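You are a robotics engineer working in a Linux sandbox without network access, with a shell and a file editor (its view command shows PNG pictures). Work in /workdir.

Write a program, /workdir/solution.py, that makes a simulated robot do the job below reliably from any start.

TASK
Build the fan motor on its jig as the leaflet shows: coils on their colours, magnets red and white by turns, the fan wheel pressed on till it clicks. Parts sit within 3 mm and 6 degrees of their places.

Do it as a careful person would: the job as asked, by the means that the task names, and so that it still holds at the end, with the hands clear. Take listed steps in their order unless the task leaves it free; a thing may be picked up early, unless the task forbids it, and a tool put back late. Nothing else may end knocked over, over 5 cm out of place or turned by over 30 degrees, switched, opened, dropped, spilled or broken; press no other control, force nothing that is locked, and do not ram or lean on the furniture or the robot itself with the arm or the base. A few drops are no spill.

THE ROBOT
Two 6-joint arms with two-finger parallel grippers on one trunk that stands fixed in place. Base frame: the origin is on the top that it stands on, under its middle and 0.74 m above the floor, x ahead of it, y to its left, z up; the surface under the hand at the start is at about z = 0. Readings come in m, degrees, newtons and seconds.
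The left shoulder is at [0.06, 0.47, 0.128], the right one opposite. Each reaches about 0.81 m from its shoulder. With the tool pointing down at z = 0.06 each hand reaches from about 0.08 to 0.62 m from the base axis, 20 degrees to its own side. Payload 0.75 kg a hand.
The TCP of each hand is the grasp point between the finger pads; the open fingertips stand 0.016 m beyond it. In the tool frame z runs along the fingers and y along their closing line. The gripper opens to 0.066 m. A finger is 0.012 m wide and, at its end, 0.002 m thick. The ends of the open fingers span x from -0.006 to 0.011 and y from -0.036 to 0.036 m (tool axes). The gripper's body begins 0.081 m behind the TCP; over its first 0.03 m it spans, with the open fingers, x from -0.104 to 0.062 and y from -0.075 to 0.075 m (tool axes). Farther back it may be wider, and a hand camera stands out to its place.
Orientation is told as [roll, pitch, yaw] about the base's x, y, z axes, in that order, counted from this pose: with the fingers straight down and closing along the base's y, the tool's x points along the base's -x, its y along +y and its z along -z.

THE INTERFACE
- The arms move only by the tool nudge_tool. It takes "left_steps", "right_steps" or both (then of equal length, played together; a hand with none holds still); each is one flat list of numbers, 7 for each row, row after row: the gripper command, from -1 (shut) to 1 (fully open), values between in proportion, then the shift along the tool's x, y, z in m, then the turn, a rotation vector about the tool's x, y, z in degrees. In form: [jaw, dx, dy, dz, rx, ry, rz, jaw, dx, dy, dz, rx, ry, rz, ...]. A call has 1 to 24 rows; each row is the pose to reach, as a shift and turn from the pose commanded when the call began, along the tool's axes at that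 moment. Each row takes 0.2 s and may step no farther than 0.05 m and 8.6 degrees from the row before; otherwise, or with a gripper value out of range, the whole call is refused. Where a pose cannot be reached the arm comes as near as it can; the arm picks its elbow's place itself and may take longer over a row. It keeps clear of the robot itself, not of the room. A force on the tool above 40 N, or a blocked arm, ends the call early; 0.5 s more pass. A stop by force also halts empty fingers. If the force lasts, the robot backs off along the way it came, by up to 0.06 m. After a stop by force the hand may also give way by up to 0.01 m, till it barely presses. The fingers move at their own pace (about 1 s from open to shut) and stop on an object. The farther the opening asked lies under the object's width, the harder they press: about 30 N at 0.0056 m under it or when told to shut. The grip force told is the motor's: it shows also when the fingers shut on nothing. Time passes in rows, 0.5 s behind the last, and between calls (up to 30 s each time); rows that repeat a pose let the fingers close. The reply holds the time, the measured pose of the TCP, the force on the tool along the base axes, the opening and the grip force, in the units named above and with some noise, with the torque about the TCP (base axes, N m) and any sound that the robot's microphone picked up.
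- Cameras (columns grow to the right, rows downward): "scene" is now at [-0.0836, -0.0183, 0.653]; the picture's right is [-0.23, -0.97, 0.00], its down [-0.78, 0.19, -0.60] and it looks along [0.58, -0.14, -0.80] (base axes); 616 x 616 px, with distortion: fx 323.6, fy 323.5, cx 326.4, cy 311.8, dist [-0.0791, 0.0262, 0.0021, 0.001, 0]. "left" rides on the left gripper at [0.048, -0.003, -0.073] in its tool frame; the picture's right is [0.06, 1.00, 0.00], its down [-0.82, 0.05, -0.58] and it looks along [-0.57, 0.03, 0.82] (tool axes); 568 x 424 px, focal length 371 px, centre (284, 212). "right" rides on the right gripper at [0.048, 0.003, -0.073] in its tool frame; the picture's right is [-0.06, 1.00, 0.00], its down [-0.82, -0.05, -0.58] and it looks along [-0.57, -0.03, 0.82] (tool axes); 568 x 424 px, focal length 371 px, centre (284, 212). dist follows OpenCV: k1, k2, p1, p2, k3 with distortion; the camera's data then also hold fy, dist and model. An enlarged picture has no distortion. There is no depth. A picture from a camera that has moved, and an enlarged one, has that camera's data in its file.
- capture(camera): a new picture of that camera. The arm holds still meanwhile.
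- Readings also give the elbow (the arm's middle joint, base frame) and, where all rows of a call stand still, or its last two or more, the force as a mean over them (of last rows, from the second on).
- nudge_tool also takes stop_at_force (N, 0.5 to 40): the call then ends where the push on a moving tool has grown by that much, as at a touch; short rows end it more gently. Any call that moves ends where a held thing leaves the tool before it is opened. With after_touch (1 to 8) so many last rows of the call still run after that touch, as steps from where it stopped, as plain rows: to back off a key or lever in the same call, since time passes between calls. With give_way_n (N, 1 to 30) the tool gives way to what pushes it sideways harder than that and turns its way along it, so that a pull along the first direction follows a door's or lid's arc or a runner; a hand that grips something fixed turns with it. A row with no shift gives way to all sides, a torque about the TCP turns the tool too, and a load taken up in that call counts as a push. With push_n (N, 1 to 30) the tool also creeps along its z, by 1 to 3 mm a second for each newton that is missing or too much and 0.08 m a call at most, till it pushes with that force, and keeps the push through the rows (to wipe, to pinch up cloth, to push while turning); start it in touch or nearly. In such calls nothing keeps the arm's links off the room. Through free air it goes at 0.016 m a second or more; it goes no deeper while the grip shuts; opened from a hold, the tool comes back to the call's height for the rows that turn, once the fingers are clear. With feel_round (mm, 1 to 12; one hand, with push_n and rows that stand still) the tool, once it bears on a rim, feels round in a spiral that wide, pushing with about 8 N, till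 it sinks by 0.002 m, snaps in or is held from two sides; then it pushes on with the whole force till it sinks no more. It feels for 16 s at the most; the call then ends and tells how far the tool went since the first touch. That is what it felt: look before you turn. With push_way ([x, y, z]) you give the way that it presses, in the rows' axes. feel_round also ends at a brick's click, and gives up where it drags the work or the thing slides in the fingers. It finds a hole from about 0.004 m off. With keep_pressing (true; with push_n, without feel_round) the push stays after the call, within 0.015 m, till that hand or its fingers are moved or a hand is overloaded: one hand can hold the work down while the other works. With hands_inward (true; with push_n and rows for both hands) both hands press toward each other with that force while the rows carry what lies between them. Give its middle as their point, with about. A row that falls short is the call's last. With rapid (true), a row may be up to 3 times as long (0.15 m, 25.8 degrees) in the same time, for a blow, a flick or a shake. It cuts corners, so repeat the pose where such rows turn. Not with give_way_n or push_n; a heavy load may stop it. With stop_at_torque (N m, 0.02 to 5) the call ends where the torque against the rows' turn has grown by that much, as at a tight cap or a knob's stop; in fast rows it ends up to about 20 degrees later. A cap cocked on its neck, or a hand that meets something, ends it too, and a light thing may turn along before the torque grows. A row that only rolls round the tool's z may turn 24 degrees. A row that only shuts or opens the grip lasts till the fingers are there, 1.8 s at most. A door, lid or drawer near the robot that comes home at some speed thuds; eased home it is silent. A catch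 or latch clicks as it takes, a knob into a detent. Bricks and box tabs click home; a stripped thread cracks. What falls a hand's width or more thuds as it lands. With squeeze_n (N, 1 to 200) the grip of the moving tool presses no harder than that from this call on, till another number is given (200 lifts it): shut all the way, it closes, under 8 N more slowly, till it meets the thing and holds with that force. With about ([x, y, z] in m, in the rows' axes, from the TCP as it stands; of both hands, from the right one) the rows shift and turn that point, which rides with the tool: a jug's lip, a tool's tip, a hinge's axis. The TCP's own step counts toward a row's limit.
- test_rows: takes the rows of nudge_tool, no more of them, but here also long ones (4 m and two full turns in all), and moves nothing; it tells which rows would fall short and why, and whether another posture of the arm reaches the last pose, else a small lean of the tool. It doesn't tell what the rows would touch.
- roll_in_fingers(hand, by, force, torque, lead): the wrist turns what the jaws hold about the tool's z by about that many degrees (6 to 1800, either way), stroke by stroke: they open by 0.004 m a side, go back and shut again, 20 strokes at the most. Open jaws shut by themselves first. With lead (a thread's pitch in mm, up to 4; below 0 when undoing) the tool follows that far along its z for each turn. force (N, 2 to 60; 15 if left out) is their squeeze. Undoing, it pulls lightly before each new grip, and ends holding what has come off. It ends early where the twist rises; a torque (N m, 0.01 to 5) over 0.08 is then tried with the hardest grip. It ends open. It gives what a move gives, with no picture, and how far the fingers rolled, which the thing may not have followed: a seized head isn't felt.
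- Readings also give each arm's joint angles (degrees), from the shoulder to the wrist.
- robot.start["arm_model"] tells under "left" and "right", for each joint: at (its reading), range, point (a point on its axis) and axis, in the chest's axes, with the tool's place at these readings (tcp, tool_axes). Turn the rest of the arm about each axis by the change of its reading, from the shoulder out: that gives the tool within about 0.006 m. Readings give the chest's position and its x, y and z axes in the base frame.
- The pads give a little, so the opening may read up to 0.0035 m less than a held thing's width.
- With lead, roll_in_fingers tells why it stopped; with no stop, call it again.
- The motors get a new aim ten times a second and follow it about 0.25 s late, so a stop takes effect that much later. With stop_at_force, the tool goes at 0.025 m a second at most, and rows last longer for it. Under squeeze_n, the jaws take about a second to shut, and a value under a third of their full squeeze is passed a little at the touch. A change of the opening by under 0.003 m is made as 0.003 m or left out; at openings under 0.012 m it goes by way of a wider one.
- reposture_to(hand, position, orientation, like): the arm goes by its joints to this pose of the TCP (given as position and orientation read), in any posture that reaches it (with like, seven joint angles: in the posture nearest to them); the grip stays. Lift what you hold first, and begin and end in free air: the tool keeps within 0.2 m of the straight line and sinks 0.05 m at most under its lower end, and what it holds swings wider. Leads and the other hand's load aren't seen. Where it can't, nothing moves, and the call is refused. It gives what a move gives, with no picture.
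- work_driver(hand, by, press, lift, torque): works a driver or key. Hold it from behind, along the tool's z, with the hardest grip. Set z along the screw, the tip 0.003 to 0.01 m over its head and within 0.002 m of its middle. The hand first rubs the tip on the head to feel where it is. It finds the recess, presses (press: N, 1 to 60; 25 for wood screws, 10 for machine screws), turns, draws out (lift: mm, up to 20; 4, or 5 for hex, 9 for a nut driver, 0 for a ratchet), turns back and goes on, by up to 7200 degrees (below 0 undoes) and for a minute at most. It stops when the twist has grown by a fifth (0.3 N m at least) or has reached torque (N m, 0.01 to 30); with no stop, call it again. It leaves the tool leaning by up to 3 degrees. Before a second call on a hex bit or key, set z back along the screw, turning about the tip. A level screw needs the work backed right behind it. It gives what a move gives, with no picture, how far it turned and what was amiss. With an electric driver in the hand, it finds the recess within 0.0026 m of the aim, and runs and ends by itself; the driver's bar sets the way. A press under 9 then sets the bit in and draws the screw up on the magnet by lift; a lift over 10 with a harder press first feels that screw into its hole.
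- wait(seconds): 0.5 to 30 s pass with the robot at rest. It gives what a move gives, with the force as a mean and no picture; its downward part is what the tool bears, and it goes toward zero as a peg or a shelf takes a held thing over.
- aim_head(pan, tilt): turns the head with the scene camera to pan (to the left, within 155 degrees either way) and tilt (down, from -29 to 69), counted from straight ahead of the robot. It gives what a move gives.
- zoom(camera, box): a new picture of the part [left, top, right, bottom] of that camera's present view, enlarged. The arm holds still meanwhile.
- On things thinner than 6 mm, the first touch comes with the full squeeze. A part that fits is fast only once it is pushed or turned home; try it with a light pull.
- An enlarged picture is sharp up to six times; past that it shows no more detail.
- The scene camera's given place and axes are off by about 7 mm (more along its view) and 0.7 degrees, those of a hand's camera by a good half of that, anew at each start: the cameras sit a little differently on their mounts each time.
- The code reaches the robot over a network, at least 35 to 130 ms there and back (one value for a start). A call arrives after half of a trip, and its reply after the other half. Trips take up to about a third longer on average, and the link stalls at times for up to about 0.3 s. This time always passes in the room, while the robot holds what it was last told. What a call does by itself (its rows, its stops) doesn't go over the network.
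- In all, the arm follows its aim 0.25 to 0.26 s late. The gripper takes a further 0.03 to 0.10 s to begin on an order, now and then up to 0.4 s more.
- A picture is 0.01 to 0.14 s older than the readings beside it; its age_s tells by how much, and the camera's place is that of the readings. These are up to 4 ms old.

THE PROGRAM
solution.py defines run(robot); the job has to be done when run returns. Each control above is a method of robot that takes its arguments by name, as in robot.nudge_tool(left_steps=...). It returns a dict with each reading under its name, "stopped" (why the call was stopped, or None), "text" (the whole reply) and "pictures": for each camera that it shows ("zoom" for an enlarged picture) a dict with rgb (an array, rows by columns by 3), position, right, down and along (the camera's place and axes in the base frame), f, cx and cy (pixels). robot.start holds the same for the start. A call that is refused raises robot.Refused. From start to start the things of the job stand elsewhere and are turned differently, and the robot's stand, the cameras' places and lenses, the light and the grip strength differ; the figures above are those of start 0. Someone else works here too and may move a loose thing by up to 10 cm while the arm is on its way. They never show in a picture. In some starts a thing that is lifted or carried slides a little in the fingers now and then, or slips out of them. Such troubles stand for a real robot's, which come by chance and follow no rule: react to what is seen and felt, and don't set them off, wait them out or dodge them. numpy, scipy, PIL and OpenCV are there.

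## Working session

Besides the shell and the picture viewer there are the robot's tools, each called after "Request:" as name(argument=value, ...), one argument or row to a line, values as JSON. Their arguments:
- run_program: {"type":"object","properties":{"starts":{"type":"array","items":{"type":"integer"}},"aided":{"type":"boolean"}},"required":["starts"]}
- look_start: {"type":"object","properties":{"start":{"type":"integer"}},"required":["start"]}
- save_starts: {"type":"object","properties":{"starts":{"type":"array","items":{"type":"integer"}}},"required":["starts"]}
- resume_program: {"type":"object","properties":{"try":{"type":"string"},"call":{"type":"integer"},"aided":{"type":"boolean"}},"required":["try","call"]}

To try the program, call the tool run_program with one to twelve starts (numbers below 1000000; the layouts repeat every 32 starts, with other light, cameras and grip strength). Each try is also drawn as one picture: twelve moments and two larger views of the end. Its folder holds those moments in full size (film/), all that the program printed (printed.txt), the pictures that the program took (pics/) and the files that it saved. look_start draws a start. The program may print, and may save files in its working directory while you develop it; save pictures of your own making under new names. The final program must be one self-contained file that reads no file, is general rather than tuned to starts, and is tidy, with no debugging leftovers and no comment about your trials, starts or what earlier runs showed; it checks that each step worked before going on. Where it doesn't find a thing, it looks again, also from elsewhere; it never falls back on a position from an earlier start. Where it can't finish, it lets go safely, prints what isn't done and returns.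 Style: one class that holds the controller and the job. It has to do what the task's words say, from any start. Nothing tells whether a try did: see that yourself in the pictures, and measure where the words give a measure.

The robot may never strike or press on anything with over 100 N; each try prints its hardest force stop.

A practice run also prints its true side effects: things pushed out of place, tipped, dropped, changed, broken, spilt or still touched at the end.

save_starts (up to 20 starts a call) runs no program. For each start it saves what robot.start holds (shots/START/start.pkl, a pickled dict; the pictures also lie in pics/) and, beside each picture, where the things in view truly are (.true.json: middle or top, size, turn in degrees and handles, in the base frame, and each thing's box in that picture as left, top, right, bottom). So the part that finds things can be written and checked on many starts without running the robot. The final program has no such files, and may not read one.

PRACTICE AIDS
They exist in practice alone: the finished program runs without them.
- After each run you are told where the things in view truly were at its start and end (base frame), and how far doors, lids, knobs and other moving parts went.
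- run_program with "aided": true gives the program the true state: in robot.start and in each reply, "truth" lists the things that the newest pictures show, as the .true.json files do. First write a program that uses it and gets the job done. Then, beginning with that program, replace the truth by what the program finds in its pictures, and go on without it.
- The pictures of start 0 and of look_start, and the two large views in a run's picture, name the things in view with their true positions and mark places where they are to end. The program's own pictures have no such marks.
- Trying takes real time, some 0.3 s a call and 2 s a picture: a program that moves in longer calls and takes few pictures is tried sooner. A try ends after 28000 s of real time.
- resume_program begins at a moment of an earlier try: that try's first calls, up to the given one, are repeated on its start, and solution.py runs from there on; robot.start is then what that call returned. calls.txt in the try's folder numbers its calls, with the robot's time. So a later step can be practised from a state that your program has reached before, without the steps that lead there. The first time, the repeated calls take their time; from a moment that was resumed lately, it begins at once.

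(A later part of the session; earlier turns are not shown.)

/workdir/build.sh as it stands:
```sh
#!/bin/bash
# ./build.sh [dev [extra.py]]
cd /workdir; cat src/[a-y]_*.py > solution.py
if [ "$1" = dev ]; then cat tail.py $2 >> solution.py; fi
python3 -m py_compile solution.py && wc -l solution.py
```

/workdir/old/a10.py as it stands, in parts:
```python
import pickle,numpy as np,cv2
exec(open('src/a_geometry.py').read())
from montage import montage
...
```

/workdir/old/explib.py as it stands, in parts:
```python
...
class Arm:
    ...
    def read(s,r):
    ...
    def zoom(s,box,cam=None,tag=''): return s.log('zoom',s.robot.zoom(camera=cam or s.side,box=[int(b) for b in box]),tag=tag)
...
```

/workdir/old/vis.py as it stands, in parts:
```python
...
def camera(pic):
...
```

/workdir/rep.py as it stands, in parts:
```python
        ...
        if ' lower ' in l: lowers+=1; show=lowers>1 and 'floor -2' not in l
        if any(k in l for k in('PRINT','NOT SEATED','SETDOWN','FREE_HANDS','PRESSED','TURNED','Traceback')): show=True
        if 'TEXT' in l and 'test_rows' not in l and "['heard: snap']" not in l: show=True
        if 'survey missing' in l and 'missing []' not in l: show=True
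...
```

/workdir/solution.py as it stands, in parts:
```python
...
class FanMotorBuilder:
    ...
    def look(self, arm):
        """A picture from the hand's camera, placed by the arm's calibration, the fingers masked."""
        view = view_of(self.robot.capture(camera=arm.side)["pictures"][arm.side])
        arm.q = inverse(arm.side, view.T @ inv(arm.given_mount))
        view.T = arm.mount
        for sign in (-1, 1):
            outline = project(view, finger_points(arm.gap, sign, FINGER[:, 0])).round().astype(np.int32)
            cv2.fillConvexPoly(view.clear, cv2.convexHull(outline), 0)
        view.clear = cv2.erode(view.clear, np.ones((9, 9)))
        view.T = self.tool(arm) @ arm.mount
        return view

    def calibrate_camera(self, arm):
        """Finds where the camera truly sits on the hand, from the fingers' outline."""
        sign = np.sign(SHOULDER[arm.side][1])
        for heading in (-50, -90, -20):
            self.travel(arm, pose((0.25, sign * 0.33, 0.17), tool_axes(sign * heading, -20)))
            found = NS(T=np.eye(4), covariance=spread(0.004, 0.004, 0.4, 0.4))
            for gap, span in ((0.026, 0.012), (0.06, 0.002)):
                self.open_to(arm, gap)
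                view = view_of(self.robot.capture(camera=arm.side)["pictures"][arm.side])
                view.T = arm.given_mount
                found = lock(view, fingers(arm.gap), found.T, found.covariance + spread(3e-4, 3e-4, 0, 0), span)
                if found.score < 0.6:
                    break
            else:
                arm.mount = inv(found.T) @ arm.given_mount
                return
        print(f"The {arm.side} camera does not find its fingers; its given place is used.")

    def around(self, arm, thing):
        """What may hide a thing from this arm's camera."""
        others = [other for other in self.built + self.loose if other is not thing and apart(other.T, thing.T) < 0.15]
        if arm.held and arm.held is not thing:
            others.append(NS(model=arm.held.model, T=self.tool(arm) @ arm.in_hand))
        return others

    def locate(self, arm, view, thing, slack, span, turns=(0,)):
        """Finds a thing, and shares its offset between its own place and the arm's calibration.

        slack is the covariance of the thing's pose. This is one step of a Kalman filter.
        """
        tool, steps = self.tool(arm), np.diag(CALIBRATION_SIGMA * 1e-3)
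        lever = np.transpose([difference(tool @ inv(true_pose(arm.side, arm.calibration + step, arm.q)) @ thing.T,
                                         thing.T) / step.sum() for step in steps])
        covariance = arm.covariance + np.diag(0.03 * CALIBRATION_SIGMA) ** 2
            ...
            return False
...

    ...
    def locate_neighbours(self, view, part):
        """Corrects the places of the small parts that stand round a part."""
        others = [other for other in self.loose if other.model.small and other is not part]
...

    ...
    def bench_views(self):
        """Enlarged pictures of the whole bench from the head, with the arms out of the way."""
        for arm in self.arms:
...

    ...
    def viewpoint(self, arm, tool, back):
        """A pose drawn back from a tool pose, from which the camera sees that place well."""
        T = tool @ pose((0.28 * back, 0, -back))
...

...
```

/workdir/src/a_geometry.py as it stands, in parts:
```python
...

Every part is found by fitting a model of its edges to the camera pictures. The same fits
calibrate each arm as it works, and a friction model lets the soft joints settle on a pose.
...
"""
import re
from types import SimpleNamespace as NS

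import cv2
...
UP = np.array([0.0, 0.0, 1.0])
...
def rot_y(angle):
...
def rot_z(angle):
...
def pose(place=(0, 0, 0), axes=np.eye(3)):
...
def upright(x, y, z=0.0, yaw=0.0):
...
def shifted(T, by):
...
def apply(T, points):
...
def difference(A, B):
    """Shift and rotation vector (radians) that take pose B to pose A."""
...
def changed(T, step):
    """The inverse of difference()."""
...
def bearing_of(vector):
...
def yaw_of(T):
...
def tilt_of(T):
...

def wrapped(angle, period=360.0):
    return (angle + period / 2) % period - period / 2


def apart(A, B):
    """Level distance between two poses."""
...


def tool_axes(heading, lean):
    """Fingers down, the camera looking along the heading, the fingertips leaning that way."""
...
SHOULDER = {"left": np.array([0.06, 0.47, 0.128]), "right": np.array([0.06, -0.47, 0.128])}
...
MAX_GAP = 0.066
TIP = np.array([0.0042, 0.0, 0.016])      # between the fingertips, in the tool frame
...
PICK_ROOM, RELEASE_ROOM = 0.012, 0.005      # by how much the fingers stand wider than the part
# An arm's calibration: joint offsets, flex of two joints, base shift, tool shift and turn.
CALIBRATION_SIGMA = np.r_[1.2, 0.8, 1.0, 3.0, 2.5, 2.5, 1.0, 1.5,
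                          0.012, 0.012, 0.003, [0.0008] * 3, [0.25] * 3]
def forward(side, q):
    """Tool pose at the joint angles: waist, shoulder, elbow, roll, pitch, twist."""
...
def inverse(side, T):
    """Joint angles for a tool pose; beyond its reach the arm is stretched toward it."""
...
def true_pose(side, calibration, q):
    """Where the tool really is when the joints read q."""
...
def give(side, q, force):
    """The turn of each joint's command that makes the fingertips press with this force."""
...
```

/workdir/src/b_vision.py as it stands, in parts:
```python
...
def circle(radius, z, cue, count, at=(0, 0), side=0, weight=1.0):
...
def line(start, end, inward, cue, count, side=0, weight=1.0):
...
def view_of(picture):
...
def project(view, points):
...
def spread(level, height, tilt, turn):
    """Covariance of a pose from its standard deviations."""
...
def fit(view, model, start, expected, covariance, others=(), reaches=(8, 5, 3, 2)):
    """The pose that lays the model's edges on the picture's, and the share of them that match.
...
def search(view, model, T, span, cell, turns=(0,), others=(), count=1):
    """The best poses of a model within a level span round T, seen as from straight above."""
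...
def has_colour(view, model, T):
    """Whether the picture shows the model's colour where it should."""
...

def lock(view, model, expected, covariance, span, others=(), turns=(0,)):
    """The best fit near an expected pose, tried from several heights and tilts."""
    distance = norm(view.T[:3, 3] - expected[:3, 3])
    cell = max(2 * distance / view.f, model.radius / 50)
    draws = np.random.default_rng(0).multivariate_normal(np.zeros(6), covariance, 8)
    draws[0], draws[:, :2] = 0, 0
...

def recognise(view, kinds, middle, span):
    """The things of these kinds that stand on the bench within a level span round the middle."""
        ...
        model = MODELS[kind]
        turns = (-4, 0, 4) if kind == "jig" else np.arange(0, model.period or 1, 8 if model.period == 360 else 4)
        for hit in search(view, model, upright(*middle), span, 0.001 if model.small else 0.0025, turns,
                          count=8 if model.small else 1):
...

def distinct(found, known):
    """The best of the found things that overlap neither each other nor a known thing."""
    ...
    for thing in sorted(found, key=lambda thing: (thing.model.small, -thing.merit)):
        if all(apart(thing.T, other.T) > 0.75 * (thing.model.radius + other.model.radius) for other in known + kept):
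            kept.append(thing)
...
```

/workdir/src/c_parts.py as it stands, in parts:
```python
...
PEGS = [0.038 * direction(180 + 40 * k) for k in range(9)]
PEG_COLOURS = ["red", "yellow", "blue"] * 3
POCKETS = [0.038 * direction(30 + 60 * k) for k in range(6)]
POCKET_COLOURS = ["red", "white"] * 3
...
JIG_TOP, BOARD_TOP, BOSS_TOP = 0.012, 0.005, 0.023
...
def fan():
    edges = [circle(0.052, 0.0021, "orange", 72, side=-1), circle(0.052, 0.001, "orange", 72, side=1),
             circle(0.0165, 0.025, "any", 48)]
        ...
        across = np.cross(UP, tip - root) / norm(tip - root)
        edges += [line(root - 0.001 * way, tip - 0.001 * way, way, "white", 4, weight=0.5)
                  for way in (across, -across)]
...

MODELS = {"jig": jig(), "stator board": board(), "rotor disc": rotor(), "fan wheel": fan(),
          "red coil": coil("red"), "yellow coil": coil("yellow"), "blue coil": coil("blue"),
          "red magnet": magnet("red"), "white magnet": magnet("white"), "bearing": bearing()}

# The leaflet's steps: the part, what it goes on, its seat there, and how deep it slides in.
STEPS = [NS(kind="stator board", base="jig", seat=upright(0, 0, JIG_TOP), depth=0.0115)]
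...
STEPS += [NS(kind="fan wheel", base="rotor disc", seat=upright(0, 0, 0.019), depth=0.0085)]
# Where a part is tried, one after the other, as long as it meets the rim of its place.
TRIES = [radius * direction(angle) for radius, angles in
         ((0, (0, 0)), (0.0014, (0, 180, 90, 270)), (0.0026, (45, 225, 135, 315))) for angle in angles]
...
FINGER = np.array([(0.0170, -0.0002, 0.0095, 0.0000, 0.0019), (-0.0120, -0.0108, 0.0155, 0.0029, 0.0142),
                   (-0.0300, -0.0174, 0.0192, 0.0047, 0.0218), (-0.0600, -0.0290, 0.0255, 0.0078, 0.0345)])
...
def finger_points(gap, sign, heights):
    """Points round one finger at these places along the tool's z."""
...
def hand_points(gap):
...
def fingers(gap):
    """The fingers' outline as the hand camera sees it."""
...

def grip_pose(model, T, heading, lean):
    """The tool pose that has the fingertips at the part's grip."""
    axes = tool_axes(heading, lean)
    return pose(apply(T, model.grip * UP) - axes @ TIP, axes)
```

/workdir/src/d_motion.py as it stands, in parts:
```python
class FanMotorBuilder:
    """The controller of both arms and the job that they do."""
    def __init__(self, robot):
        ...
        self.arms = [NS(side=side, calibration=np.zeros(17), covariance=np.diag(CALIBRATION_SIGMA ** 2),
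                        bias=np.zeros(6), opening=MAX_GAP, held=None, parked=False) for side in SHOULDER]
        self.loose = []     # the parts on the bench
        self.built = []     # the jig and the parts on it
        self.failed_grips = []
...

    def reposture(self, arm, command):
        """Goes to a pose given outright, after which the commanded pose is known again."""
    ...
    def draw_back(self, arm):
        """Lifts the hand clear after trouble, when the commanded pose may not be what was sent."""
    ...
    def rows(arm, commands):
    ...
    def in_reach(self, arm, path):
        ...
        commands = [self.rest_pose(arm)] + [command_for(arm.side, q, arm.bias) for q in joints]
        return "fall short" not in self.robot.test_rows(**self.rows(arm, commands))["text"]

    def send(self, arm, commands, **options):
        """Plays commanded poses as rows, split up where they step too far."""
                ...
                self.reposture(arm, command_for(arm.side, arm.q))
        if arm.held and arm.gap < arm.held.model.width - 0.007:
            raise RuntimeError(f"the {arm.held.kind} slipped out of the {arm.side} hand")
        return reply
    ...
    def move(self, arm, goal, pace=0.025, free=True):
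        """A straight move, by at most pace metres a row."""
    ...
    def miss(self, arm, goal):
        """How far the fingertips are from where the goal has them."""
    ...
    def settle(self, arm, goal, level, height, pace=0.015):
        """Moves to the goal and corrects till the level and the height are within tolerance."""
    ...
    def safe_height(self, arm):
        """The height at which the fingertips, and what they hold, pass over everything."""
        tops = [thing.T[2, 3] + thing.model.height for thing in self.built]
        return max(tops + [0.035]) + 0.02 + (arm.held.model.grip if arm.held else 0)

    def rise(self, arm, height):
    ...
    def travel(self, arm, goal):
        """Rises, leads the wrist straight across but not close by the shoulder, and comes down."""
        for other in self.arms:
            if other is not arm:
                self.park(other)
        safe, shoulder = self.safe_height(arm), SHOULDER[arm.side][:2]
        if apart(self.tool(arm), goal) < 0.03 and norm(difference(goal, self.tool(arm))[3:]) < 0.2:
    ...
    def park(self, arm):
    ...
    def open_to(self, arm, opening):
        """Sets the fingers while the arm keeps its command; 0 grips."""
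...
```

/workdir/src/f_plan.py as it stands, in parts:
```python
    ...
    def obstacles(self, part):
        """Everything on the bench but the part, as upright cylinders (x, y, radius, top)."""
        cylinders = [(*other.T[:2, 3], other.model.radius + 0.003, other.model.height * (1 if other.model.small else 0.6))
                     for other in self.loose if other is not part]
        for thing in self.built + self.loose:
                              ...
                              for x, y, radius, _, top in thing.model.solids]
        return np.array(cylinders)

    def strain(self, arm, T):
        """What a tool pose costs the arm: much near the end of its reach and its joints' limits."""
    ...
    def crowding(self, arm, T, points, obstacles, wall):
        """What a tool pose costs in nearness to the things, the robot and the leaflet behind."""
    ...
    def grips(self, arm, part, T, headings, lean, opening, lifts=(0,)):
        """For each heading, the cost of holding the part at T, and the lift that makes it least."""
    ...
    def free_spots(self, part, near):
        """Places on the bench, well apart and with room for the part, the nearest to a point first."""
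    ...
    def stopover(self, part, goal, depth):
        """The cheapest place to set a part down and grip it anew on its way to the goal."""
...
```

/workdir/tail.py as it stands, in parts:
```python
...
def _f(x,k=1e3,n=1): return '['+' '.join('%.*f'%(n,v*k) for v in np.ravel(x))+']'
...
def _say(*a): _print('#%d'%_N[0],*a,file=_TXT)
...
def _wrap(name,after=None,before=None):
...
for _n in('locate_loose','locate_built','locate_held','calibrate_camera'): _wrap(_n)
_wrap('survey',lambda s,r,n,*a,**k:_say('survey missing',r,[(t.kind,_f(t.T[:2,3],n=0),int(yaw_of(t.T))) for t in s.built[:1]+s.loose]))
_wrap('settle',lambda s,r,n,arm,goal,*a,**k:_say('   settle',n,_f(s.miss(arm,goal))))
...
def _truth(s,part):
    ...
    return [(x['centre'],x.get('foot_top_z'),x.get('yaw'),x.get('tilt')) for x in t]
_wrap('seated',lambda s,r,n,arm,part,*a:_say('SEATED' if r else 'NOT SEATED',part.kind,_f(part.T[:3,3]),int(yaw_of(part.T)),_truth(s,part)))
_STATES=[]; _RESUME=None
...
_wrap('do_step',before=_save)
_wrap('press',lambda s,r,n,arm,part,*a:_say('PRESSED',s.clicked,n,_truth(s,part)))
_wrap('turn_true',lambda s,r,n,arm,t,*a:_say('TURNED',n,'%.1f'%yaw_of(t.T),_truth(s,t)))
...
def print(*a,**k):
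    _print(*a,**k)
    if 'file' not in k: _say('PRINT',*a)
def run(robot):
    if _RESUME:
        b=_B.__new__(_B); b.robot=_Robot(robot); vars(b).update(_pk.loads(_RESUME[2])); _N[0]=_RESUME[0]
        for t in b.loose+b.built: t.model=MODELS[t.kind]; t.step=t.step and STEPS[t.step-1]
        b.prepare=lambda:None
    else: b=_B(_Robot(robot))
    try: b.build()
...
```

```bash
cd /workdir; cp -r src old/src_025; python3 - <<'E'
def sub(p,a,b,n=1):
    s=open(p).read(); assert s.count(a)>=1,(p,a); open(p,'w').write(s.replace(a,b) if n==0 else s.replace(a,b,n))
# ---- geometry
sub('src/a_geometry.py','''def wrapped(angle''','''def tipped(toward, angle):
    """Axes tipped over by an angle toward a heading."""
    return rot_z(toward) @ rot_y(angle) @ rot_z(-toward)


def wrapped(angle''')
# ---- vision
sub('src/b_vision.py','''def lock(view''','''def grain(view, model, T):
    """The cell size for a search."""
    return max(2 * norm(view.T[:3, 3] - T[:3, 3]) / view.f, model.radius / 50)


def all_turns(model):
    return np.arange(0, model.period or 1, 8 if model.period == 360 else 4)


def lock(view''')
sub('src/b_vision.py','''    distance = norm(view.T[:3, 3] - expected[:3, 3])
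    cell = max(2 * distance / view.f, model.radius / 50)
''','''    cell = grain(view, model, expected)
''')
sub('src/b_vision.py','''np.arange(0, model.period or 1, 8 if model.period == 360 else 4)
        for hit''','''all_turns(model)
        for hit''')
sub('src/b_vision.py','''def distinct(found''','''def track_down(views, model, place, others):
    """The pose near a place, at any height and tilt, that suits all the views best; or None."""
    tilt = 25 if model.small else 12
    starts = [pose((*place[:2], height), axes) for height in (0.004, 0.02, 0.036)
              for axes in [np.eye(3)] + [tipped(toward, tilt) for toward in range(0, 360, 72)]]
    best, most = None, 0.55
    for view in views:
        for start in starts:
            for hit in search(view, model, start, 0.08, grain(view, model, start), all_turns(model), others,
                              5 if model.small else 1):
                found, scores = NS(T=hit.T, covariance=spread(0.008, 0.008, tilt / 2, 5)), []
                for witness in [view] + [other for other in views if other is not view]:
                    found = fit(witness, model, found.T, found.T, found.covariance + spread(0.0015, 0.001, 1, 1),
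                                others, (10, 7, 5, 3, 2))
                    scores += [found.score] * bool(found.count)
                    if not scores or scores[0] < 0.5:
                        break
                middle = apply(found.T, model.height / 2 * UP)
                if (len(scores) >= min(2, len(views)) and np.mean(scores) > most and middle[2] > 0
                        and has_colour(view, model, found.T)
                        and all(norm(middle - apply(other.T, other.model.height / 2 * UP)) > 0.014
                                for other in others if other.model.small and model.small)):
                    best, most = found.T, np.mean(scores)
    return best


def astray(part):
    """Whether a part is anywhere but flat on the bench."""
    return part.T[2, 3] > 0.004 or tilt_of(part.T) > 5


def distinct(found''')
# ---- parts
sub('src/c_parts.py','''circle(0.052, 0.0021, "orange", 72, side=-1), circle(0.052, 0.001, "orange", 72, side=1),''','''circle(0.0522, 0.0021, "orange", 72, side=-1), circle(0.0522, 0.001, "orange", 72, side=1),''')
sub('src/c_parts.py','''line(root - 0.001 * way, tip - 0.001 * way, way, "white", 4, weight=0.5)''','''line(root - 0.0008 * way, tip - 0.0008 * way, way, "any", 4, weight=0.5)''')
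s=open('src/c_parts.py').read(); a=s.index("# The leaflet's steps"); b=s.index("# Where a part is tried")
s=s[:a]+'''# The leaflet's steps: the part, what it goes on, its seat there, how deep it slides in, and
# how high above the seat it may come to a stop without having met the rim.
STEPS = [NS(kind="stator board", base="jig", seat=upright(0, 0, JIG_TOP), depth=0.0115, snag=0.003)]
STEPS += [NS(kind=f"{colour} coil", base="stator board", seat=pose(peg + BOARD_TOP * UP), depth=0.0154, snag=0.009)
          for colour in ("red", "yellow", "blue") for peg, ring in zip(PEGS, PEG_COLOURS) if ring == colour]
STEPS += [NS(kind=kind, base="stator board", seat=upright(0, 0, BOSS_TOP), depth=depth, snag=0.006)
          for kind, depth in (("bearing", 0.0115), ("rotor disc", 0.012))]
STEPS += [NS(kind=f"{colour} magnet", base="rotor disc", seat=pose(pocket + 0.003 * UP), depth=0.004, snag=0.0023)
          for colour in ("red", "white") for pocket, wanted in zip(POCKETS, POCKET_COLOURS) if wanted == colour]
STEPS += [NS(kind="fan wheel", base="rotor disc", seat=upright(0, 0, 0.019), depth=0.0085, snag=0.004)]
'''+s[b:]
s=s.replace('''    axes = tool_axes(heading, lean)
    return pose(apply(T, model.grip''','''    axes = T[:3, :3] @ tool_axes(heading - yaw_of(T), lean)
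    return pose(apply(T, model.grip''')
open('src/c_parts.py','w').write(s)
# ---- motion
sub('src/d_motion.py','''held=None, parked=False) for side in SHOULDER]''','''held=None, parked=False, calibrated=False)
                     for side in SHOULDER]''')
sub('src/d_motion.py','''self.loose = []     # the parts on the bench
        self.built = []     # the jig and the parts on it''','''self.loose = []     # the parts that are neither in a hand nor in their seats
        self.built = []     # the jig, and the parts that were seen in their seats''')
sub('src/d_motion.py','''        return "fall short" not in self.robot.test_rows(**self.rows(arm, commands))["text"]
''','''        answer = self.robot.test_rows(**self.rows(arm, commands))["text"]
        if "other arm" in answer:
            self.park(self.other(arm))
            answer = self.robot.test_rows(**self.rows(arm, commands))["text"]
        return "fall short" not in answer
''')
sub('src/d_motion.py','''    def reposture(self''','''    def other(self, arm):
        return self.arms[arm is self.arms[0]]

    def nearer_arm(self, place):
        return self.arms[int(place[1] < 0)]

    @staticmethod
    def lost_hold(arm):
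        return arm.held and arm.gap < arm.held.model.width - 0.007

    def reposture(self''')
sub('src/d_motion.py','''        if arm.held and arm.gap < arm.held.model.width - 0.007:
            raise''','''        if self.lost_hold(arm):
            raise''')
sub('src/d_motion.py','''        for other in self.arms:
            if other is not arm:
                self.park(other)
''','''        self.park(self.other(arm))
''')
sub('src/d_motion.py','''for thing in self.built]
        return max(tops''','''for thing in self.built + self.loose]
        return max(tops''')
# ---- planning
sub('src/f_plan.py','''        return np.array(cylinders)''','''        return np.array(cylinders + [(0, 0, 1, -0.002)])''')
sub('src/f_plan.py','''"""Everything on the bench but the part, as''','''"""The bench and everything on it but the part, as''')
sub('src/f_plan.py','''other.model.height * (1 if other.model.small else 0.6))
                     for other in self.loose if other is not part]''','''other.T[2, 3] + other.model.height * (1 if other.model.small else 0.6))
                     for other in self.loose if other is not part]''')
E
cat > src/e_look.py <<'E'

    # ------------------------------------------------------------ looking

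    def look(self, arm):
        """A picture from the hand's camera, placed by the arm's calibration, the fingers masked."""
        view = view_of(self.robot.capture(camera=arm.side)["pictures"][arm.side])
        arm.q = inverse(arm.side, view.T @ inv(arm.given_mount))
        view.T = arm.mount
        for sign in (-1, 1):
            outline = project(view, finger_points(arm.gap, sign, FINGER[:, 0])).round().astype(np.int32)
            cv2.fillConvexPoly(view.clear, cv2.convexHull(outline), 0)
        view.clear = cv2.erode(view.clear, np.ones((9, 9)))
        view.T = self.tool(arm) @ arm.mount
        return view

    def viewpoint(self, arm, tool, back):
        """A pose drawn back from a tool pose, from which the camera sees that place well."""
        T = tool @ pose((0.28 * back, 0, -back))
        return shifted(T, max(0, self.safe_height(arm) - apply(T, TIP)[2]) * UP)

    def look_at(self, arm, place, heading, lean, back):
        arm.opening = MAX_GAP
        self.travel(arm, self.viewpoint(arm, touch_pose(place, heading, lean), back))
        return self.look(arm)

    def views_of(self, arm, place, back):
        """Pictures of a place from up to three sides, each taken when it is asked for."""
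        outward = place - SHOULDER[arm.side]
        far = norm(outward[:2]) > 0.55
        for turn, lean in ((0, 22), (24, 22), (-24, 22)) if far else ((0, 8), (60, 0), (-60, 0)):
            heading = bearing_of(outward) + turn
            if self.strain(arm, self.viewpoint(arm, touch_pose(place, heading, lean), back)) < np.inf:
                yield self.look_at(arm, place, heading, lean, back)

    def calibrate_camera(self, arm):
        """Finds where the camera truly sits on the hand, from the fingers' outline."""
        sign = np.sign(SHOULDER[arm.side][1])
        for heading in (-50, -90, -20):
            self.travel(arm, pose((0.25, sign * 0.33, 0.17), tool_axes(sign * heading, -20)))
            found = NS(T=np.eye(4), covariance=spread(0.004, 0.004, 0.4, 0.4))
            for gap, span in ((0.026, 0.012), (0.06, 0.002)):
                self.open_to(arm, gap)
                view = view_of(self.robot.capture(camera=arm.side)["pictures"][arm.side])
                view.T = arm.given_mount
                found = lock(view, fingers(arm.gap), found.T, found.covariance + spread(3e-4, 3e-4, 0, 0), span)
                if found.score < 0.6:
                    break
            else:
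                arm.mount = inv(found.T) @ arm.given_mount
                return
        print(f"The {arm.side} camera does not find its fingers; its given place is used.")

    def calibrate(self, arm):
        """Fits the camera to the hand, and the arm to the jig."""
        self.calibrate_camera(arm)
        jig = self.built[0]
        for view in self.views_of(arm, apply(jig.T, 0.02 * UP), 0.12):
            arm.calibrated |= self.locate_built(arm, view, jig)
        if not arm.calibrated:
            raise RuntimeError(f"the {arm.side} camera does not find the jig")

    def around(self, arm, thing):
        """What may hide a thing from this arm's camera."""
        others = [other for other in self.built + self.loose if other is not thing and apart(other.T, thing.T) < 0.2]
        if arm.held:
            others.append(NS(model=arm.held.model, T=self.tool(arm) @ arm.in_hand))
        return others

    def locate(self, arm, view, thing, slack, span, turns=(0,)):
        """Finds a thing, and shares its offset between its own place and the arm's calibration.

        slack is the covariance of the thing's pose. This is one step of a Kalman filter.
        """
        tool, steps = self.tool(arm), np.diag(CALIBRATION_SIGMA * 1e-3)
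        lever = np.transpose([difference(tool @ inv(true_pose(arm.side, arm.calibration + step, arm.q)) @ thing.T,
                                         thing.T) / step.sum() for step in steps])
        covariance = arm.covariance + np.diag(0.03 * CALIBRATION_SIGMA) ** 2
        noise = spread(2e-4, 5e-4, 1.5, 1) if thing.model.small else spread(1e-4, 2e-4, 0.15, 0.1)
        total = lever @ covariance @ lever.T + slack + noise
        span += 2.5 * np.sqrt(np.diag(lever @ covariance @ lever.T)[:2].max())
        found = lock(view, thing.model, thing.T, total, span, self.around(arm, thing), turns)
        if found.score < 0.5 or found.count < (60 if thing.kind == "jig" else 25):
            return False
        offset = np.linalg.solve(total, difference(found.T, thing.T))
        gain = covariance @ lever.T @ inv(total)
        arm.calibration = arm.calibration + covariance @ lever.T @ offset
        arm.covariance = covariance - gain @ (total - found.covariance) @ gain.T
        thing.T = changed(thing.T, slack @ offset)
        view.T = self.tool(arm) @ arm.mount
        return True

    def locate_loose(self, arm, view, part, roughly):
        if astray(part):
            return self.locate(arm, view, part, spread(0.002, 0.002, 3, 2), 0.004)
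        slack = spread(0.012, 2e-4, 0.1, 6) if roughly else spread(0.001, 2e-4, 0.1, 1)
        turns = range(-18, 19, 3) if roughly and part.model.period else (0,)
        return self.locate(arm, view, part, slack, 0.03 if roughly else 0.004, turns)

    def locate_neighbours(self, view, part):
        """Corrects the places of the small parts that stand round a part."""
        others = [other for other in self.loose if other.model.small and other is not part and not astray(other)]
        found = recognise(view, [other.kind for other in others], part.T[:2, 3], part.model.radius + 0.05)
        for seen in distinct(found, self.built + without(self.loose, *others)):
            alike = [other for other in others if other.kind == seen.kind and apart(other.T, seen.T) < 0.12]
            if alike:
                known = min(alike, key=lambda other: apart(other.T, seen.T))
                known.T, others = seen.T, without(others, known)

    def locate_built(self, arm, view, thing):
        slack = {"jig": spread(0, 0, 0, 0), "stator board": spread(2e-4, 1e-4, 0.05, 0.2),
                 "rotor disc": spread(3e-4, 3e-4, 0.3, 6), "fan wheel": spread(3e-4, 5e-4, 0.3, 2)}[thing.kind]
        turns = range(-24, 25, 3) if thing.kind == "rotor disc" else (0,)
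        if not self.locate(arm, view, thing, slack, 0.004, turns):
            return False
        for other in self.built:
            if other.model.small and other.step.base == thing.kind:
                other.T = thing.T @ other.step.seat
        return True

    def locate_held(self, arm, view):
        """Measures how the held part lies in the fingers, in which it may have slid."""
        tool, model = self.tool(arm), arm.held.model
        if model.small:     # it lies in front of the fingers
            view = NS(**{**vars(view), "clear": np.ones_like(view.clear)})
        found = lock(view, model, tool @ arm.as_gripped, spread(0.002, 0.002, 3, 3), 0.006)
        if found.score < 0.7:
            slid = lock(view, model, tool @ arm.in_hand, spread(0.004, 0.004, 8, 4), 0.008)
            found = slid if slid.score > found.score + 0.1 else found
        if found.score > 0.45:
            arm.in_hand = inv(tool) @ found.T

    def confirm(self, arm, view, parts):
        """Counts those parts of one layer as built that the picture shows in their seats; returns the others."""
        base = self.base_of(parts[0].step)
        self.locate_built(arm, view, base if parts[0].model.small else self.built[0])
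        for part in parts:
            seat, period = base.T @ part.step.seat, part.model.period
            seat = seat @ upright(0, 0, yaw=whole_turns(yaw_of(inv(seat) @ part.T), period))
            found = lock(view, part.model, seat, spread(0.002, 0.002, 3, 3), 0.004, self.around(arm, part))
            off = inv(seat) @ found.T
            if found.score > 0.55 and norm(off[:2, 3]) < 0.002 and abs(off[2, 3]) < 0.0025 and tilt_of(off) < 4:
                part.T = seat if part.model.small else found.T
                self.built, self.loose = self.built + [part], without(self.loose, part)
        return without(parts, *self.built)

    def inspect(self, parts):
        """Makes sure that a layer's parts are still in their seats, before the next layer hides them."""
        self.built, self.loose = without(self.built, *parts), self.loose + parts
        place = apply(self.base_of(parts[0].step).T, 0.02 * UP)
        arm = self.nearer_arm(place)
        for view in self.views_of(arm, place, 0.08):
            parts = self.confirm(arm, view, parts)
            if not parts:
                return
        raise RuntimeError(f"a {parts[0].kind} is not in its seat")

    def hunt(self, part):
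        """Looks from several sides for a part that fell or sits wrong, near where it last was."""
        place = np.r_[part.T[:2, 3], 0.02]
        arm, views = self.nearer_arm(place), []
        for view in self.views_of(arm, place, 0.08):
            if part.step and apart(part.T, self.built[0].T) < 0.08 and not self.confirm(arm, view, [part]):
                return
            views.append(view)
        part.T, part.step = track_down(views, part.model, place, self.around(arm, part)), None
        if part.T is None:
            self.loose = without(self.loose, part)

    def bench_views(self, pan):
        """Enlarged pictures of the whole bench from the head, with the arms out of the way."""
        for arm in self.arms:
            self.park(arm)
        self.robot.aim_head(pan=pan, tilt=62)
        whole = view_of(self.robot.capture(camera="scene")["pictures"]["scene"])
        size = np.array(whole.clear.shape[::-1])
        for x in (0.14, 0.44):
            for y in (-0.45, -0.15, 0.15, 0.45):
                half = 0.23 * whole.f / apply(inv(whole.T), (x, y, 0))[2]
                middle = project(whole, (x, y, 0)).clip(half, size - half)
                box = np.r_[middle - half, middle + half].tolist()
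                yield view_of(self.robot.zoom(camera="scene", box=box)["pictures"]["zoom"]), (x, y)

    def missing(self):
        """The kinds of the things whose places aren't known."""
        kinds = ["jig"] + [step.kind for step in STEPS]
        for thing in self.built + self.loose:
            kinds.remove(thing.kind)
        return kinds

    def note(self, found):
        for thing in distinct(found, self.built + self.loose):
            if thing.kind in self.missing():
                (self.built if thing.kind == "jig" else self.loose).append(thing)

    def survey(self):
        """Finds the jig and all that stands on the bench anew, from the head."""
        self.loose = [part for part in self.loose if astray(part)]
        for pan in (0, 20, -20):
            if self.missing():
                self.note([thing for view, middle in self.bench_views(pan)
                           for thing in recognise(view, self.missing(), middle, 0.2)])

    def comb(self, kind):
        """Searches with the hands' cameras for a part that the head doesn't see: on the jig, then on the bench."""
        part = NS(kind=kind, model=MODELS[kind], step=None, T=shifted(self.built[0].T, JIG_TOP * UP))
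        self.loose.append(part)
        self.hunt(part)
        for row, y in enumerate(np.arange(0.6, -0.61, -0.15)):
            for x in (0.08, 0.27, 0.46)[::-1 if row % 2 else 1]:
                if any(part.kind == kind for part in self.loose):
                    return
                place = np.array([x, y, 0])
                for view in islice(self.views_of(self.nearer_arm(place), place, 0.14), 1):
                    self.note(recognise(view, self.missing(), place[:2], 0.16))
E
cat > src/g_job.py <<'E'

    # ------------------------------------------------------------ handling

    def approach(self, plan):
        """Goes over the part and finds it and its neighbours with the hand's camera."""
        arm, part = plan.arm, plan.part
        arm.opening = part.model.width + PICK_ROOM
        grip = grip_pose(part.model, part.T, plan.pick, plan.lean)
        self.travel(arm, self.viewpoint(arm, grip, 0.06 if part.model.small else 0.09))
        view = self.look(arm)
        if not self.locate_loose(arm, view, part, roughly=True):
            raise RuntimeError(f"the {part.kind} is not where it was seen")
        self.locate_neighbours(view, part)

    def reach_for(self, plan, goal, depth=0.0):
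        """Approaches the part, by another plan if the close look shows this one to be crowded."""
        part = plan.part

        def crowded():
            return self.grips(plan.arm, part, part.T, [plan.pick], plan.lean, PICK_ROOM)[0, 0]

        expected = crowded()
        self.approach(plan)
        if crowded() > expected + 1.5:
            plan = self.plan(part, goal, depth)
            if plan.cost == np.inf:
                raise RuntimeError(f"no hand gets at the {part.kind}")
            self.approach(plan)
        return plan

    def pick(self, plan):
        """Grips the part after a close look and lifts it."""
        arm, part, model = plan.arm, plan.part, plan.part.model
        grip = grip_pose(model, part.T, plan.pick, plan.lean)
        self.move(arm, shifted(grip, (model.height - model.grip + 0.01) * UP))
        if not self.locate_loose(arm, self.look(arm), part, roughly=False):
            raise RuntimeError(f"the {part.kind} is no longer in its place")
        grip = grip_pose(model, part.T, plan.pick, plan.lean)
        self.failed_grips.append(grip)
        self.settle(arm, grip, 0.001, 0.0012, pace=0.01)
        self.open_to(arm, 0)
        if abs(arm.gap - model.width) > 0.005:
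            raise RuntimeError(f"the fingers missed the {part.kind}")
        self.failed_grips.pop()
        arm.held, self.loose = part, without(self.loose, part)
        in_hand = inv(self.tool(arm)) @ part.T
        arm.in_hand = arm.as_gripped = shifted(in_hand, (0, -apply(in_hand, model.grip * UP)[1], 0))
        self.rise(arm, part.T[2, 3] + model.grip + 0.03)
        self.locate_held(arm, self.look(arm))

    def lower(self, arm, seat, floor=0.0):
        """Goes down in short steps to floor above the seat, or till stopped; the height reached."""
        height, stalls = self.miss(arm, seat)[2], 0
        while height > floor + 0.0012 and stalls < 2:
            aim = max(height - 0.0045, floor - 0.001) - 0.002 * stalls
            self.move(arm, shifted(seat, aim * UP), pace=0.002, free=False)
            before, height = height, self.miss(arm, seat)[2]
            stalls = stalls + 1 if height > before - 0.001 else 0
        return height

    def release(self, arm, model):
        """Opens a little, lifts the fingers off the part and draws back to see it."""
        tool = self.tool(arm)
        self.open_to(arm, arm.gap + RELEASE_ROOM + 0.001)
        self.move(arm, shifted(tool, (model.height - model.grip + 0.012) * UP), pace=0.008)
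        arm.opening = MAX_GAP
        self.move(arm, self.viewpoint(arm, tool, 0.05))

    def give_up_hold(self, arm):
        """Counts the held part as loose again, where it is now."""
        part, arm.held = arm.held, None
        part.T = self.tool(arm) @ arm.in_hand
        self.loose.append(part)
        return part

    def set_down(self, arm, T):
        """Stands the held part on the bench at T."""
        self.travel(arm, shifted(T @ inv(arm.in_hand), 0.02 * UP))
        self.locate_held(arm, self.look(arm))
        self.settle(arm, shifted(T @ inv(arm.in_hand), 0.004 * UP), 0.002, 0.002)
        self.lower(arm, T @ inv(arm.in_hand), -0.001)
        part = self.give_up_hold(arm)
        part.T, part.step = upright(*part.T[:2, 3], 0, yaw_of(part.T)), None
        self.release(arm, part.model)

    def put(self, plan, step):
        """Lines the held part up over its seat, lowers it in and lets go."""
        arm, part, base = plan.arm, plan.part, self.base_of(step)
        yaw, part.step = yaw_of(part.T) + plan.place - plan.pick, step

        def goal(shift):
            seat = base.T @ step.seat
            turn = wrapped(yaw - yaw_of(seat))
            turn = whole_turns(turn, part.model.period) if part.model.period else turn
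            return shifted(seat @ upright(0, 0, yaw=turn) @ inv(arm.in_hand), shift)

        def line_up(shift):
            view = self.look(arm)
            self.locate_held(arm, view)
            if part.model.small:    # a large part hides its base
                self.locate_built(arm, view, base)
            self.settle(arm, goal(shift + step.depth * UP), 0.0007, 0.0015)

        self.travel(arm, goal((step.depth + 0.02) * UP))
        line_up(0.006 * UP)
        for aside in TRIES:
            line_up(aside + 0.002 * UP)
            if self.lower(arm, goal(aside), plan.lift) < max(plan.lift + 0.002, step.snag):
                return self.release(arm, self.give_up_hold(arm).model)
            self.rise(arm, apply(goal(aside), TIP)[2] + step.depth + 0.006)
        raise RuntimeError(f"the {part.kind} does not go into its place")

    def turn_true(self, arm, disc, heading, lean):
        """Turns the rotor on its bearing back to the angle that the leaflet shows."""
        for _ in range(3):
            turn = wrapped(yaw_of(self.base_of(disc.step).T) - yaw_of(disc.T), disc.model.period)
            if abs(turn) < 1.5:
                return
            arm.opening = disc.model.width + 0.008
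            grip = grip_pose(disc.model, shifted(disc.T, 0.005 * UP), heading, lean)
            self.move(arm, shifted(grip, 0.015 * UP))
            self.settle(arm, grip, 0.0007, 0.0015)
            self.open_to(arm, 0)
            turned = disc.T @ upright(0, 0, yaw=turn)
            self.move(arm, turned @ inv(disc.T) @ self.tool(arm), free=False)
            disc.T = turned
            self.release(arm, disc.model)
            self.locate_built(arm, self.look(arm), disc)

    def press_home(self):
        """Presses straight down on the fan wheel's middle with shut fingers, ever harder, till it clicks."""
        wheel = self.built[-1]
        plan = self.plan(wheel, wheel.T)
        if plan.cost == np.inf:
            raise RuntimeError(f"no hand gets at the {wheel.kind}")
        arm = plan.arm
        self.study(arm, wheel, plan.pick, plan.lean)
        touch = touch_pose(apply(wheel.T, wheel.model.height * UP), plan.pick, plan.lean)
        self.move(arm, shifted(touch, 0.02 * UP))
        self.open_to(arm, 0)
        self.settle(arm, shifted(touch, 0.003 * UP), 0.001, 0.0015)
        self.lower(arm, touch, -0.002)
        q, start = arm.q, inverse(arm.side, arm.command)
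        try:
            for force in PRESS_FORCES:
                if not self.clicked:
                    self.send(arm, [forward(arm.side, start + give(arm.side, q, -force * UP))] * 3)
            self.send(arm, [forward(arm.side, start)])
            self.move(arm, shifted(touch, 0.02 * UP))
        except RuntimeError:    # the robot's own force stop has ended the push
            self.draw_back(arm)
        if not self.clicked:
            raise RuntimeError(f"the {wheel.kind} has not clicked")

    # ------------------------------------------------------------ the job

    def steps_left(self):
        return [step for step in STEPS if all(thing.step is not step for thing in self.built)]

    def base_of(self, step):
        return next(thing for thing in self.built if thing.kind == step.base)

    def study(self, arm, thing, heading, lean):
        """Looks at the top of the build with the empty hand, which calibrates the arm there."""
        for back in (0.04, 0.08):
            view = self.look_at(arm, apply(thing.T, thing.model.height * UP), heading, lean, back)
            if self.locate_built(arm, view, thing):
                return
        raise RuntimeError(f"the {thing.kind} is not to be seen in its place")

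    def choose(self, step):
        """The plan for a step; a part that no single grip suits is first set down elsewhere."""
        goal = self.base_of(step).T @ step.seat
        if all(part.kind != step.kind for part in self.loose):
            self.comb(step.kind)
        parts = [part for part in self.loose if part.kind == step.kind]
        if not parts:
            raise RuntimeError(f"no {step.kind} is to be seen")
        parts = [part for part in parts if astray(part)] or parts
        plan = min((self.plan(part, goal, step.depth) for part in parts), key=lambda plan: plan.cost)
        if plan.cost > 12:
            stop = self.stopover(plan.part, goal, step.depth)
            first = self.plan(plan.part, stop.T) if stop.cost < plan.cost - 5 else NS(cost=np.inf)
            if first.cost < np.inf:
                first = self.reach_for(first, stop.T)
                self.pick(first)
                self.set_down(first.arm, upright(*stop.T[:2, 3], 0, yaw_of(first.part.T) + first.place - first.pick))
                plan = self.plan(plan.part, goal, step.depth)
        if plan.cost == np.inf:
            raise RuntimeError(f"no hand gets the {step.kind} to its place")
        return plan

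    def do_step(self, step):
        base, large = self.base_of(step), not MODELS[step.kind].small
        layer = [thing for thing in self.built if thing.model.small and thing.step.base == step.base]
        if large and layer:
            self.inspect(layer)
        plan = self.reach_for(self.choose(step), base.T @ step.seat, step.depth)
        arm = plan.arm
        if large:   # it will be put in blind, by the calibration that a look at its seat gives
            self.study(arm, base, plan.place, plan.lean)
            if base.kind == "rotor disc":
                self.turn_true(arm, base, plan.place, plan.lean)
            calibration = arm.calibration
            self.approach(plan)
            self.pick(plan)
            arm.calibration = calibration
        else:
            self.pick(plan)
        self.clicked = False
        self.put(plan, step)
        if self.confirm(arm, self.look(arm), [plan.part]):
            raise RuntimeError(f"the {step.kind} is not seen in its seat")

    def put_aside(self, arm):
        """Stands the held part on a free place nearby."""
        part = arm.held
        here = self.tool(arm) @ arm.in_hand
        options = []
        for spot in self.free_spots(part, here[:2, 3]):
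            for turn in range(-90, 91, 15):
                T = upright(*spot, 0, yaw_of(here) + turn)
                tool = T @ inv(arm.in_hand)
                options.append((self.strain(arm, tool) + self.crowding(
                    arm, tool, hand_points(arm.gap + RELEASE_ROOM), self.obstacles(part), np.inf), T))
        self.set_down(arm, min(options, key=lambda option: option[0])[1])

    def free_hands(self):
        """After trouble: lifts the hands clear and sets down what they hold."""
        for arm in self.arms:
            if self.lost_hold(arm):
                self.give_up_hold(arm)
            if not arm.held and arm.opening == 0:
                self.open_to(arm, arm.gap + RELEASE_ROOM)
            if not arm.parked:
                self.draw_back(arm)
            if arm.held:
                self.put_aside(arm)

    def take_stock(self):
        """Finds out where everything is."""
        for part in [part for part in self.loose if astray(part)]:
            self.hunt(part)
        self.survey()
        if not self.built:
            raise RuntimeError("the jig is not to be seen")
        for arm in self.arms:
            if not arm.calibrated:
                self.calibrate(arm)

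    def undone(self):
        return [f"{step.kind} on the {step.base}" for step in self.steps_left()] or (
            [] if self.clicked else ["fan wheel pressed home"])

    def build(self):
        """Works through the leaflet; after any trouble it takes stock anew and goes on from there."""
        in_a_row, in_all = 0, 0
        while self.undone() and in_a_row < 6 and in_all < 25:
            try:
                if in_a_row:
                    self.free_hands()
                if in_a_row or not self.built:
                    self.take_stock()
                if self.steps_left():
                    self.do_step(self.steps_left()[0])
                elif not self.clicked:
                    self.press_home()
                in_a_row = 0
            except Exception as trouble:
                print(f"Trouble: {trouble}.")
                in_a_row, in_all = in_a_row + 1, in_all + 1
        self.finish()

    def finish(self):
        """Lets go, takes the hands away and tells how it stands."""
        for _ in range(3):
            try:
                self.free_hands()
                for arm in self.arms:
                    self.park(arm)
                break
            except Exception as trouble:
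                print(f"Trouble: {trouble}.")
        print(f"Not done: {', '.join(self.undone())}." if self.undone() else "The fan motor is built.")


def run(robot):
    FanMotorBuilder(robot).build()
E
python3 - <<'E'
def sub(p,a,b):
    s=open(p).read(); assert s.count(a)==1,(p,a); open(p,'w').write(s.replace(a,b))
sub('/workdir/src/a_geometry.py','import re\n','import re\nfrom itertools import islice\n')
sub('/workdir/src/a_geometry.py','''def apart(A, B):''','''def whole_turns(angle, period):
    """The multiple of a period that is nearest to an angle."""
    return angle - wrapped(angle, period) if period else 0


def without(things, *unwanted):
    return [thing for thing in things if all(thing is not other for other in unwanted)]


def apart(A, B):''')
sub('/workdir/src/a_geometry.py','''# An arm's calibration''','''PRESS_FORCES = (6, 12, 18, 24, 30, 35, 64)      # newtons; the robot's force stop ends the last at about 42
# An arm's calibration''')
sub('/workdir/src/c_parts.py','''def grip_pose(''','''def touch_pose(place, heading, lean):
    """The tool pose that has the fingertips at a place."""
    axes = tool_axes(heading, lean)
    return pose(place - axes @ TIP, axes)


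def grip_pose(''')
sub('/workdir/src/c_parts.py','''    axes = T[:3, :3] @ tool_axes(heading - yaw_of(T), lean)
    return pose(apply(T, model.grip * UP) - axes @ TIP, axes)''','''    return T @ touch_pose(model.grip * UP, heading - yaw_of(T), lean)''')
# dev tail
s=open('/workdir/tail.py').read()
s=s.replace("_wrap('survey',lambda s,r,n,*a,**k:_say('survey missing',r,","_wrap('survey',lambda s,r,n,*a,**k:_say('survey missing',s.missing(),")
s=s.replace("_wrap('seated',lambda s,r,n,arm,part,*a:_say('SEATED' if r else 'NOT SEATED',part.kind,_f(part.T[:3,3]),int(yaw_of(part.T)),_truth(s,part)))",
"""_wrap('confirm',lambda s,r,n,arm,view,parts:[_say('NOT SEATED' if any(p is x for x in r) else 'SEATED',p.kind,_f(p.T[:3,3]),int(yaw_of(p.T)),_truth(s,p)) for p in parts if len(parts)==1 or any(p is x for x in r)])
_wrap('hunt',lambda s,r,n,p:_say('HUNTED',p.kind,None if p.T is None else (_f(p.T[:3,3]),int(yaw_of(p.T)),int(tilt_of(p.T)),_truth(s,p)),'t=%d'%(_time.time()-_t0)))
_wrap('comb',lambda s,r,n,k:_say('COMBED',k,n,s.missing()))
_track=track_down; _HUNTS=[]
def track_down(views,model,place,others):
    _HUNTS.append(([dict(rgb=v.rgb,T=v.T,f=v.f,centre=v.centre,clear=v.clear,call=v.call) for v in views],next(k for k,v in MODELS.items() if v is model),place,[(o.kind,o.T) for o in others]))
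    _pk.dump(_HUNTS,open('hunts.pkl','wb')); return _track(views,model,place,others)""")
s=s.replace("_wrap('press',lambda s,r,n,arm,part,*a:_say('PRESSED',s.clicked,n,_truth(s,part)))","_wrap('press_home',lambda s,r,n:_say('PRESSED',s.clicked,n,_truth(s,s.built[-1])),_save)")
s=s.replace("if 'file' not in k: _say('PRINT',*a)","if 'file' not in k: _say('PRINT',*a)\n    import sys\n    if sys.exc_info()[0] and sys.exc_info()[0] is not RuntimeError: _say(_tb.format_exc())")
s=s.replace("        b.prepare=lambda:None\n","        for a in b.arms: vars(a).setdefault('calibrated',True)\n")
open('/workdir/tail.py','w').write(s)
s=open('/workdir/rep.py').read()
s=s.replace("'Traceback')","'Traceback','HUNTED','COMBED','Error')").replace("if 'TEXT' in l","if 'PRINT t=' in l or 'motor is built' in l: show=False\n        if 'TEXT' in l")
open('/workdir/rep.py','w').write(s)
E
./build.sh dev; python3 -m pyflakes solution.py 2>/dev/null | head
```

```text
1495 solution.py
```

```bash
cd /workdir; python3 - <<'E'
def sub(p,a,b):
    s=open(p).read(); assert s.count(a)>=1,(p,a); open(p,'w').write(s.replace(a,b))
sub('src/b_vision.py','''        if all(apart(thing.T, other.T) > 0.75 * (thing.model.radius + other.model.radius) for other in known + kept):''',
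'''        if all(apart(thing.T, other.T) > 0.75 * (thing.model.radius + min(other.model.radius, 0.092))
               for other in known + kept):''')
sub('src/g_job.py','''    def base_of(self, step):
        return next(thing for thing in self.built if thing.kind == step.base)''','''    def in_build(self, kind):
        return next(thing for thing in self.built if thing.kind == kind)''')
sub('src/g_job.py','wheel = self.built[-1]','wheel = self.in_build("fan wheel")')
import re
for p in('src/g_job.py','src/e_look.py'):
    s=open(p).read(); s=re.sub(r'self\.base_of\(((?:parts\[0\]\.|disc\.)?step)\)',r'self.in_build(\1.base)',s); open(p,'w').write(s)
E
grep -n "base_of" src/*.py; ./build.sh dev
```

```text
1496 solution.py
```

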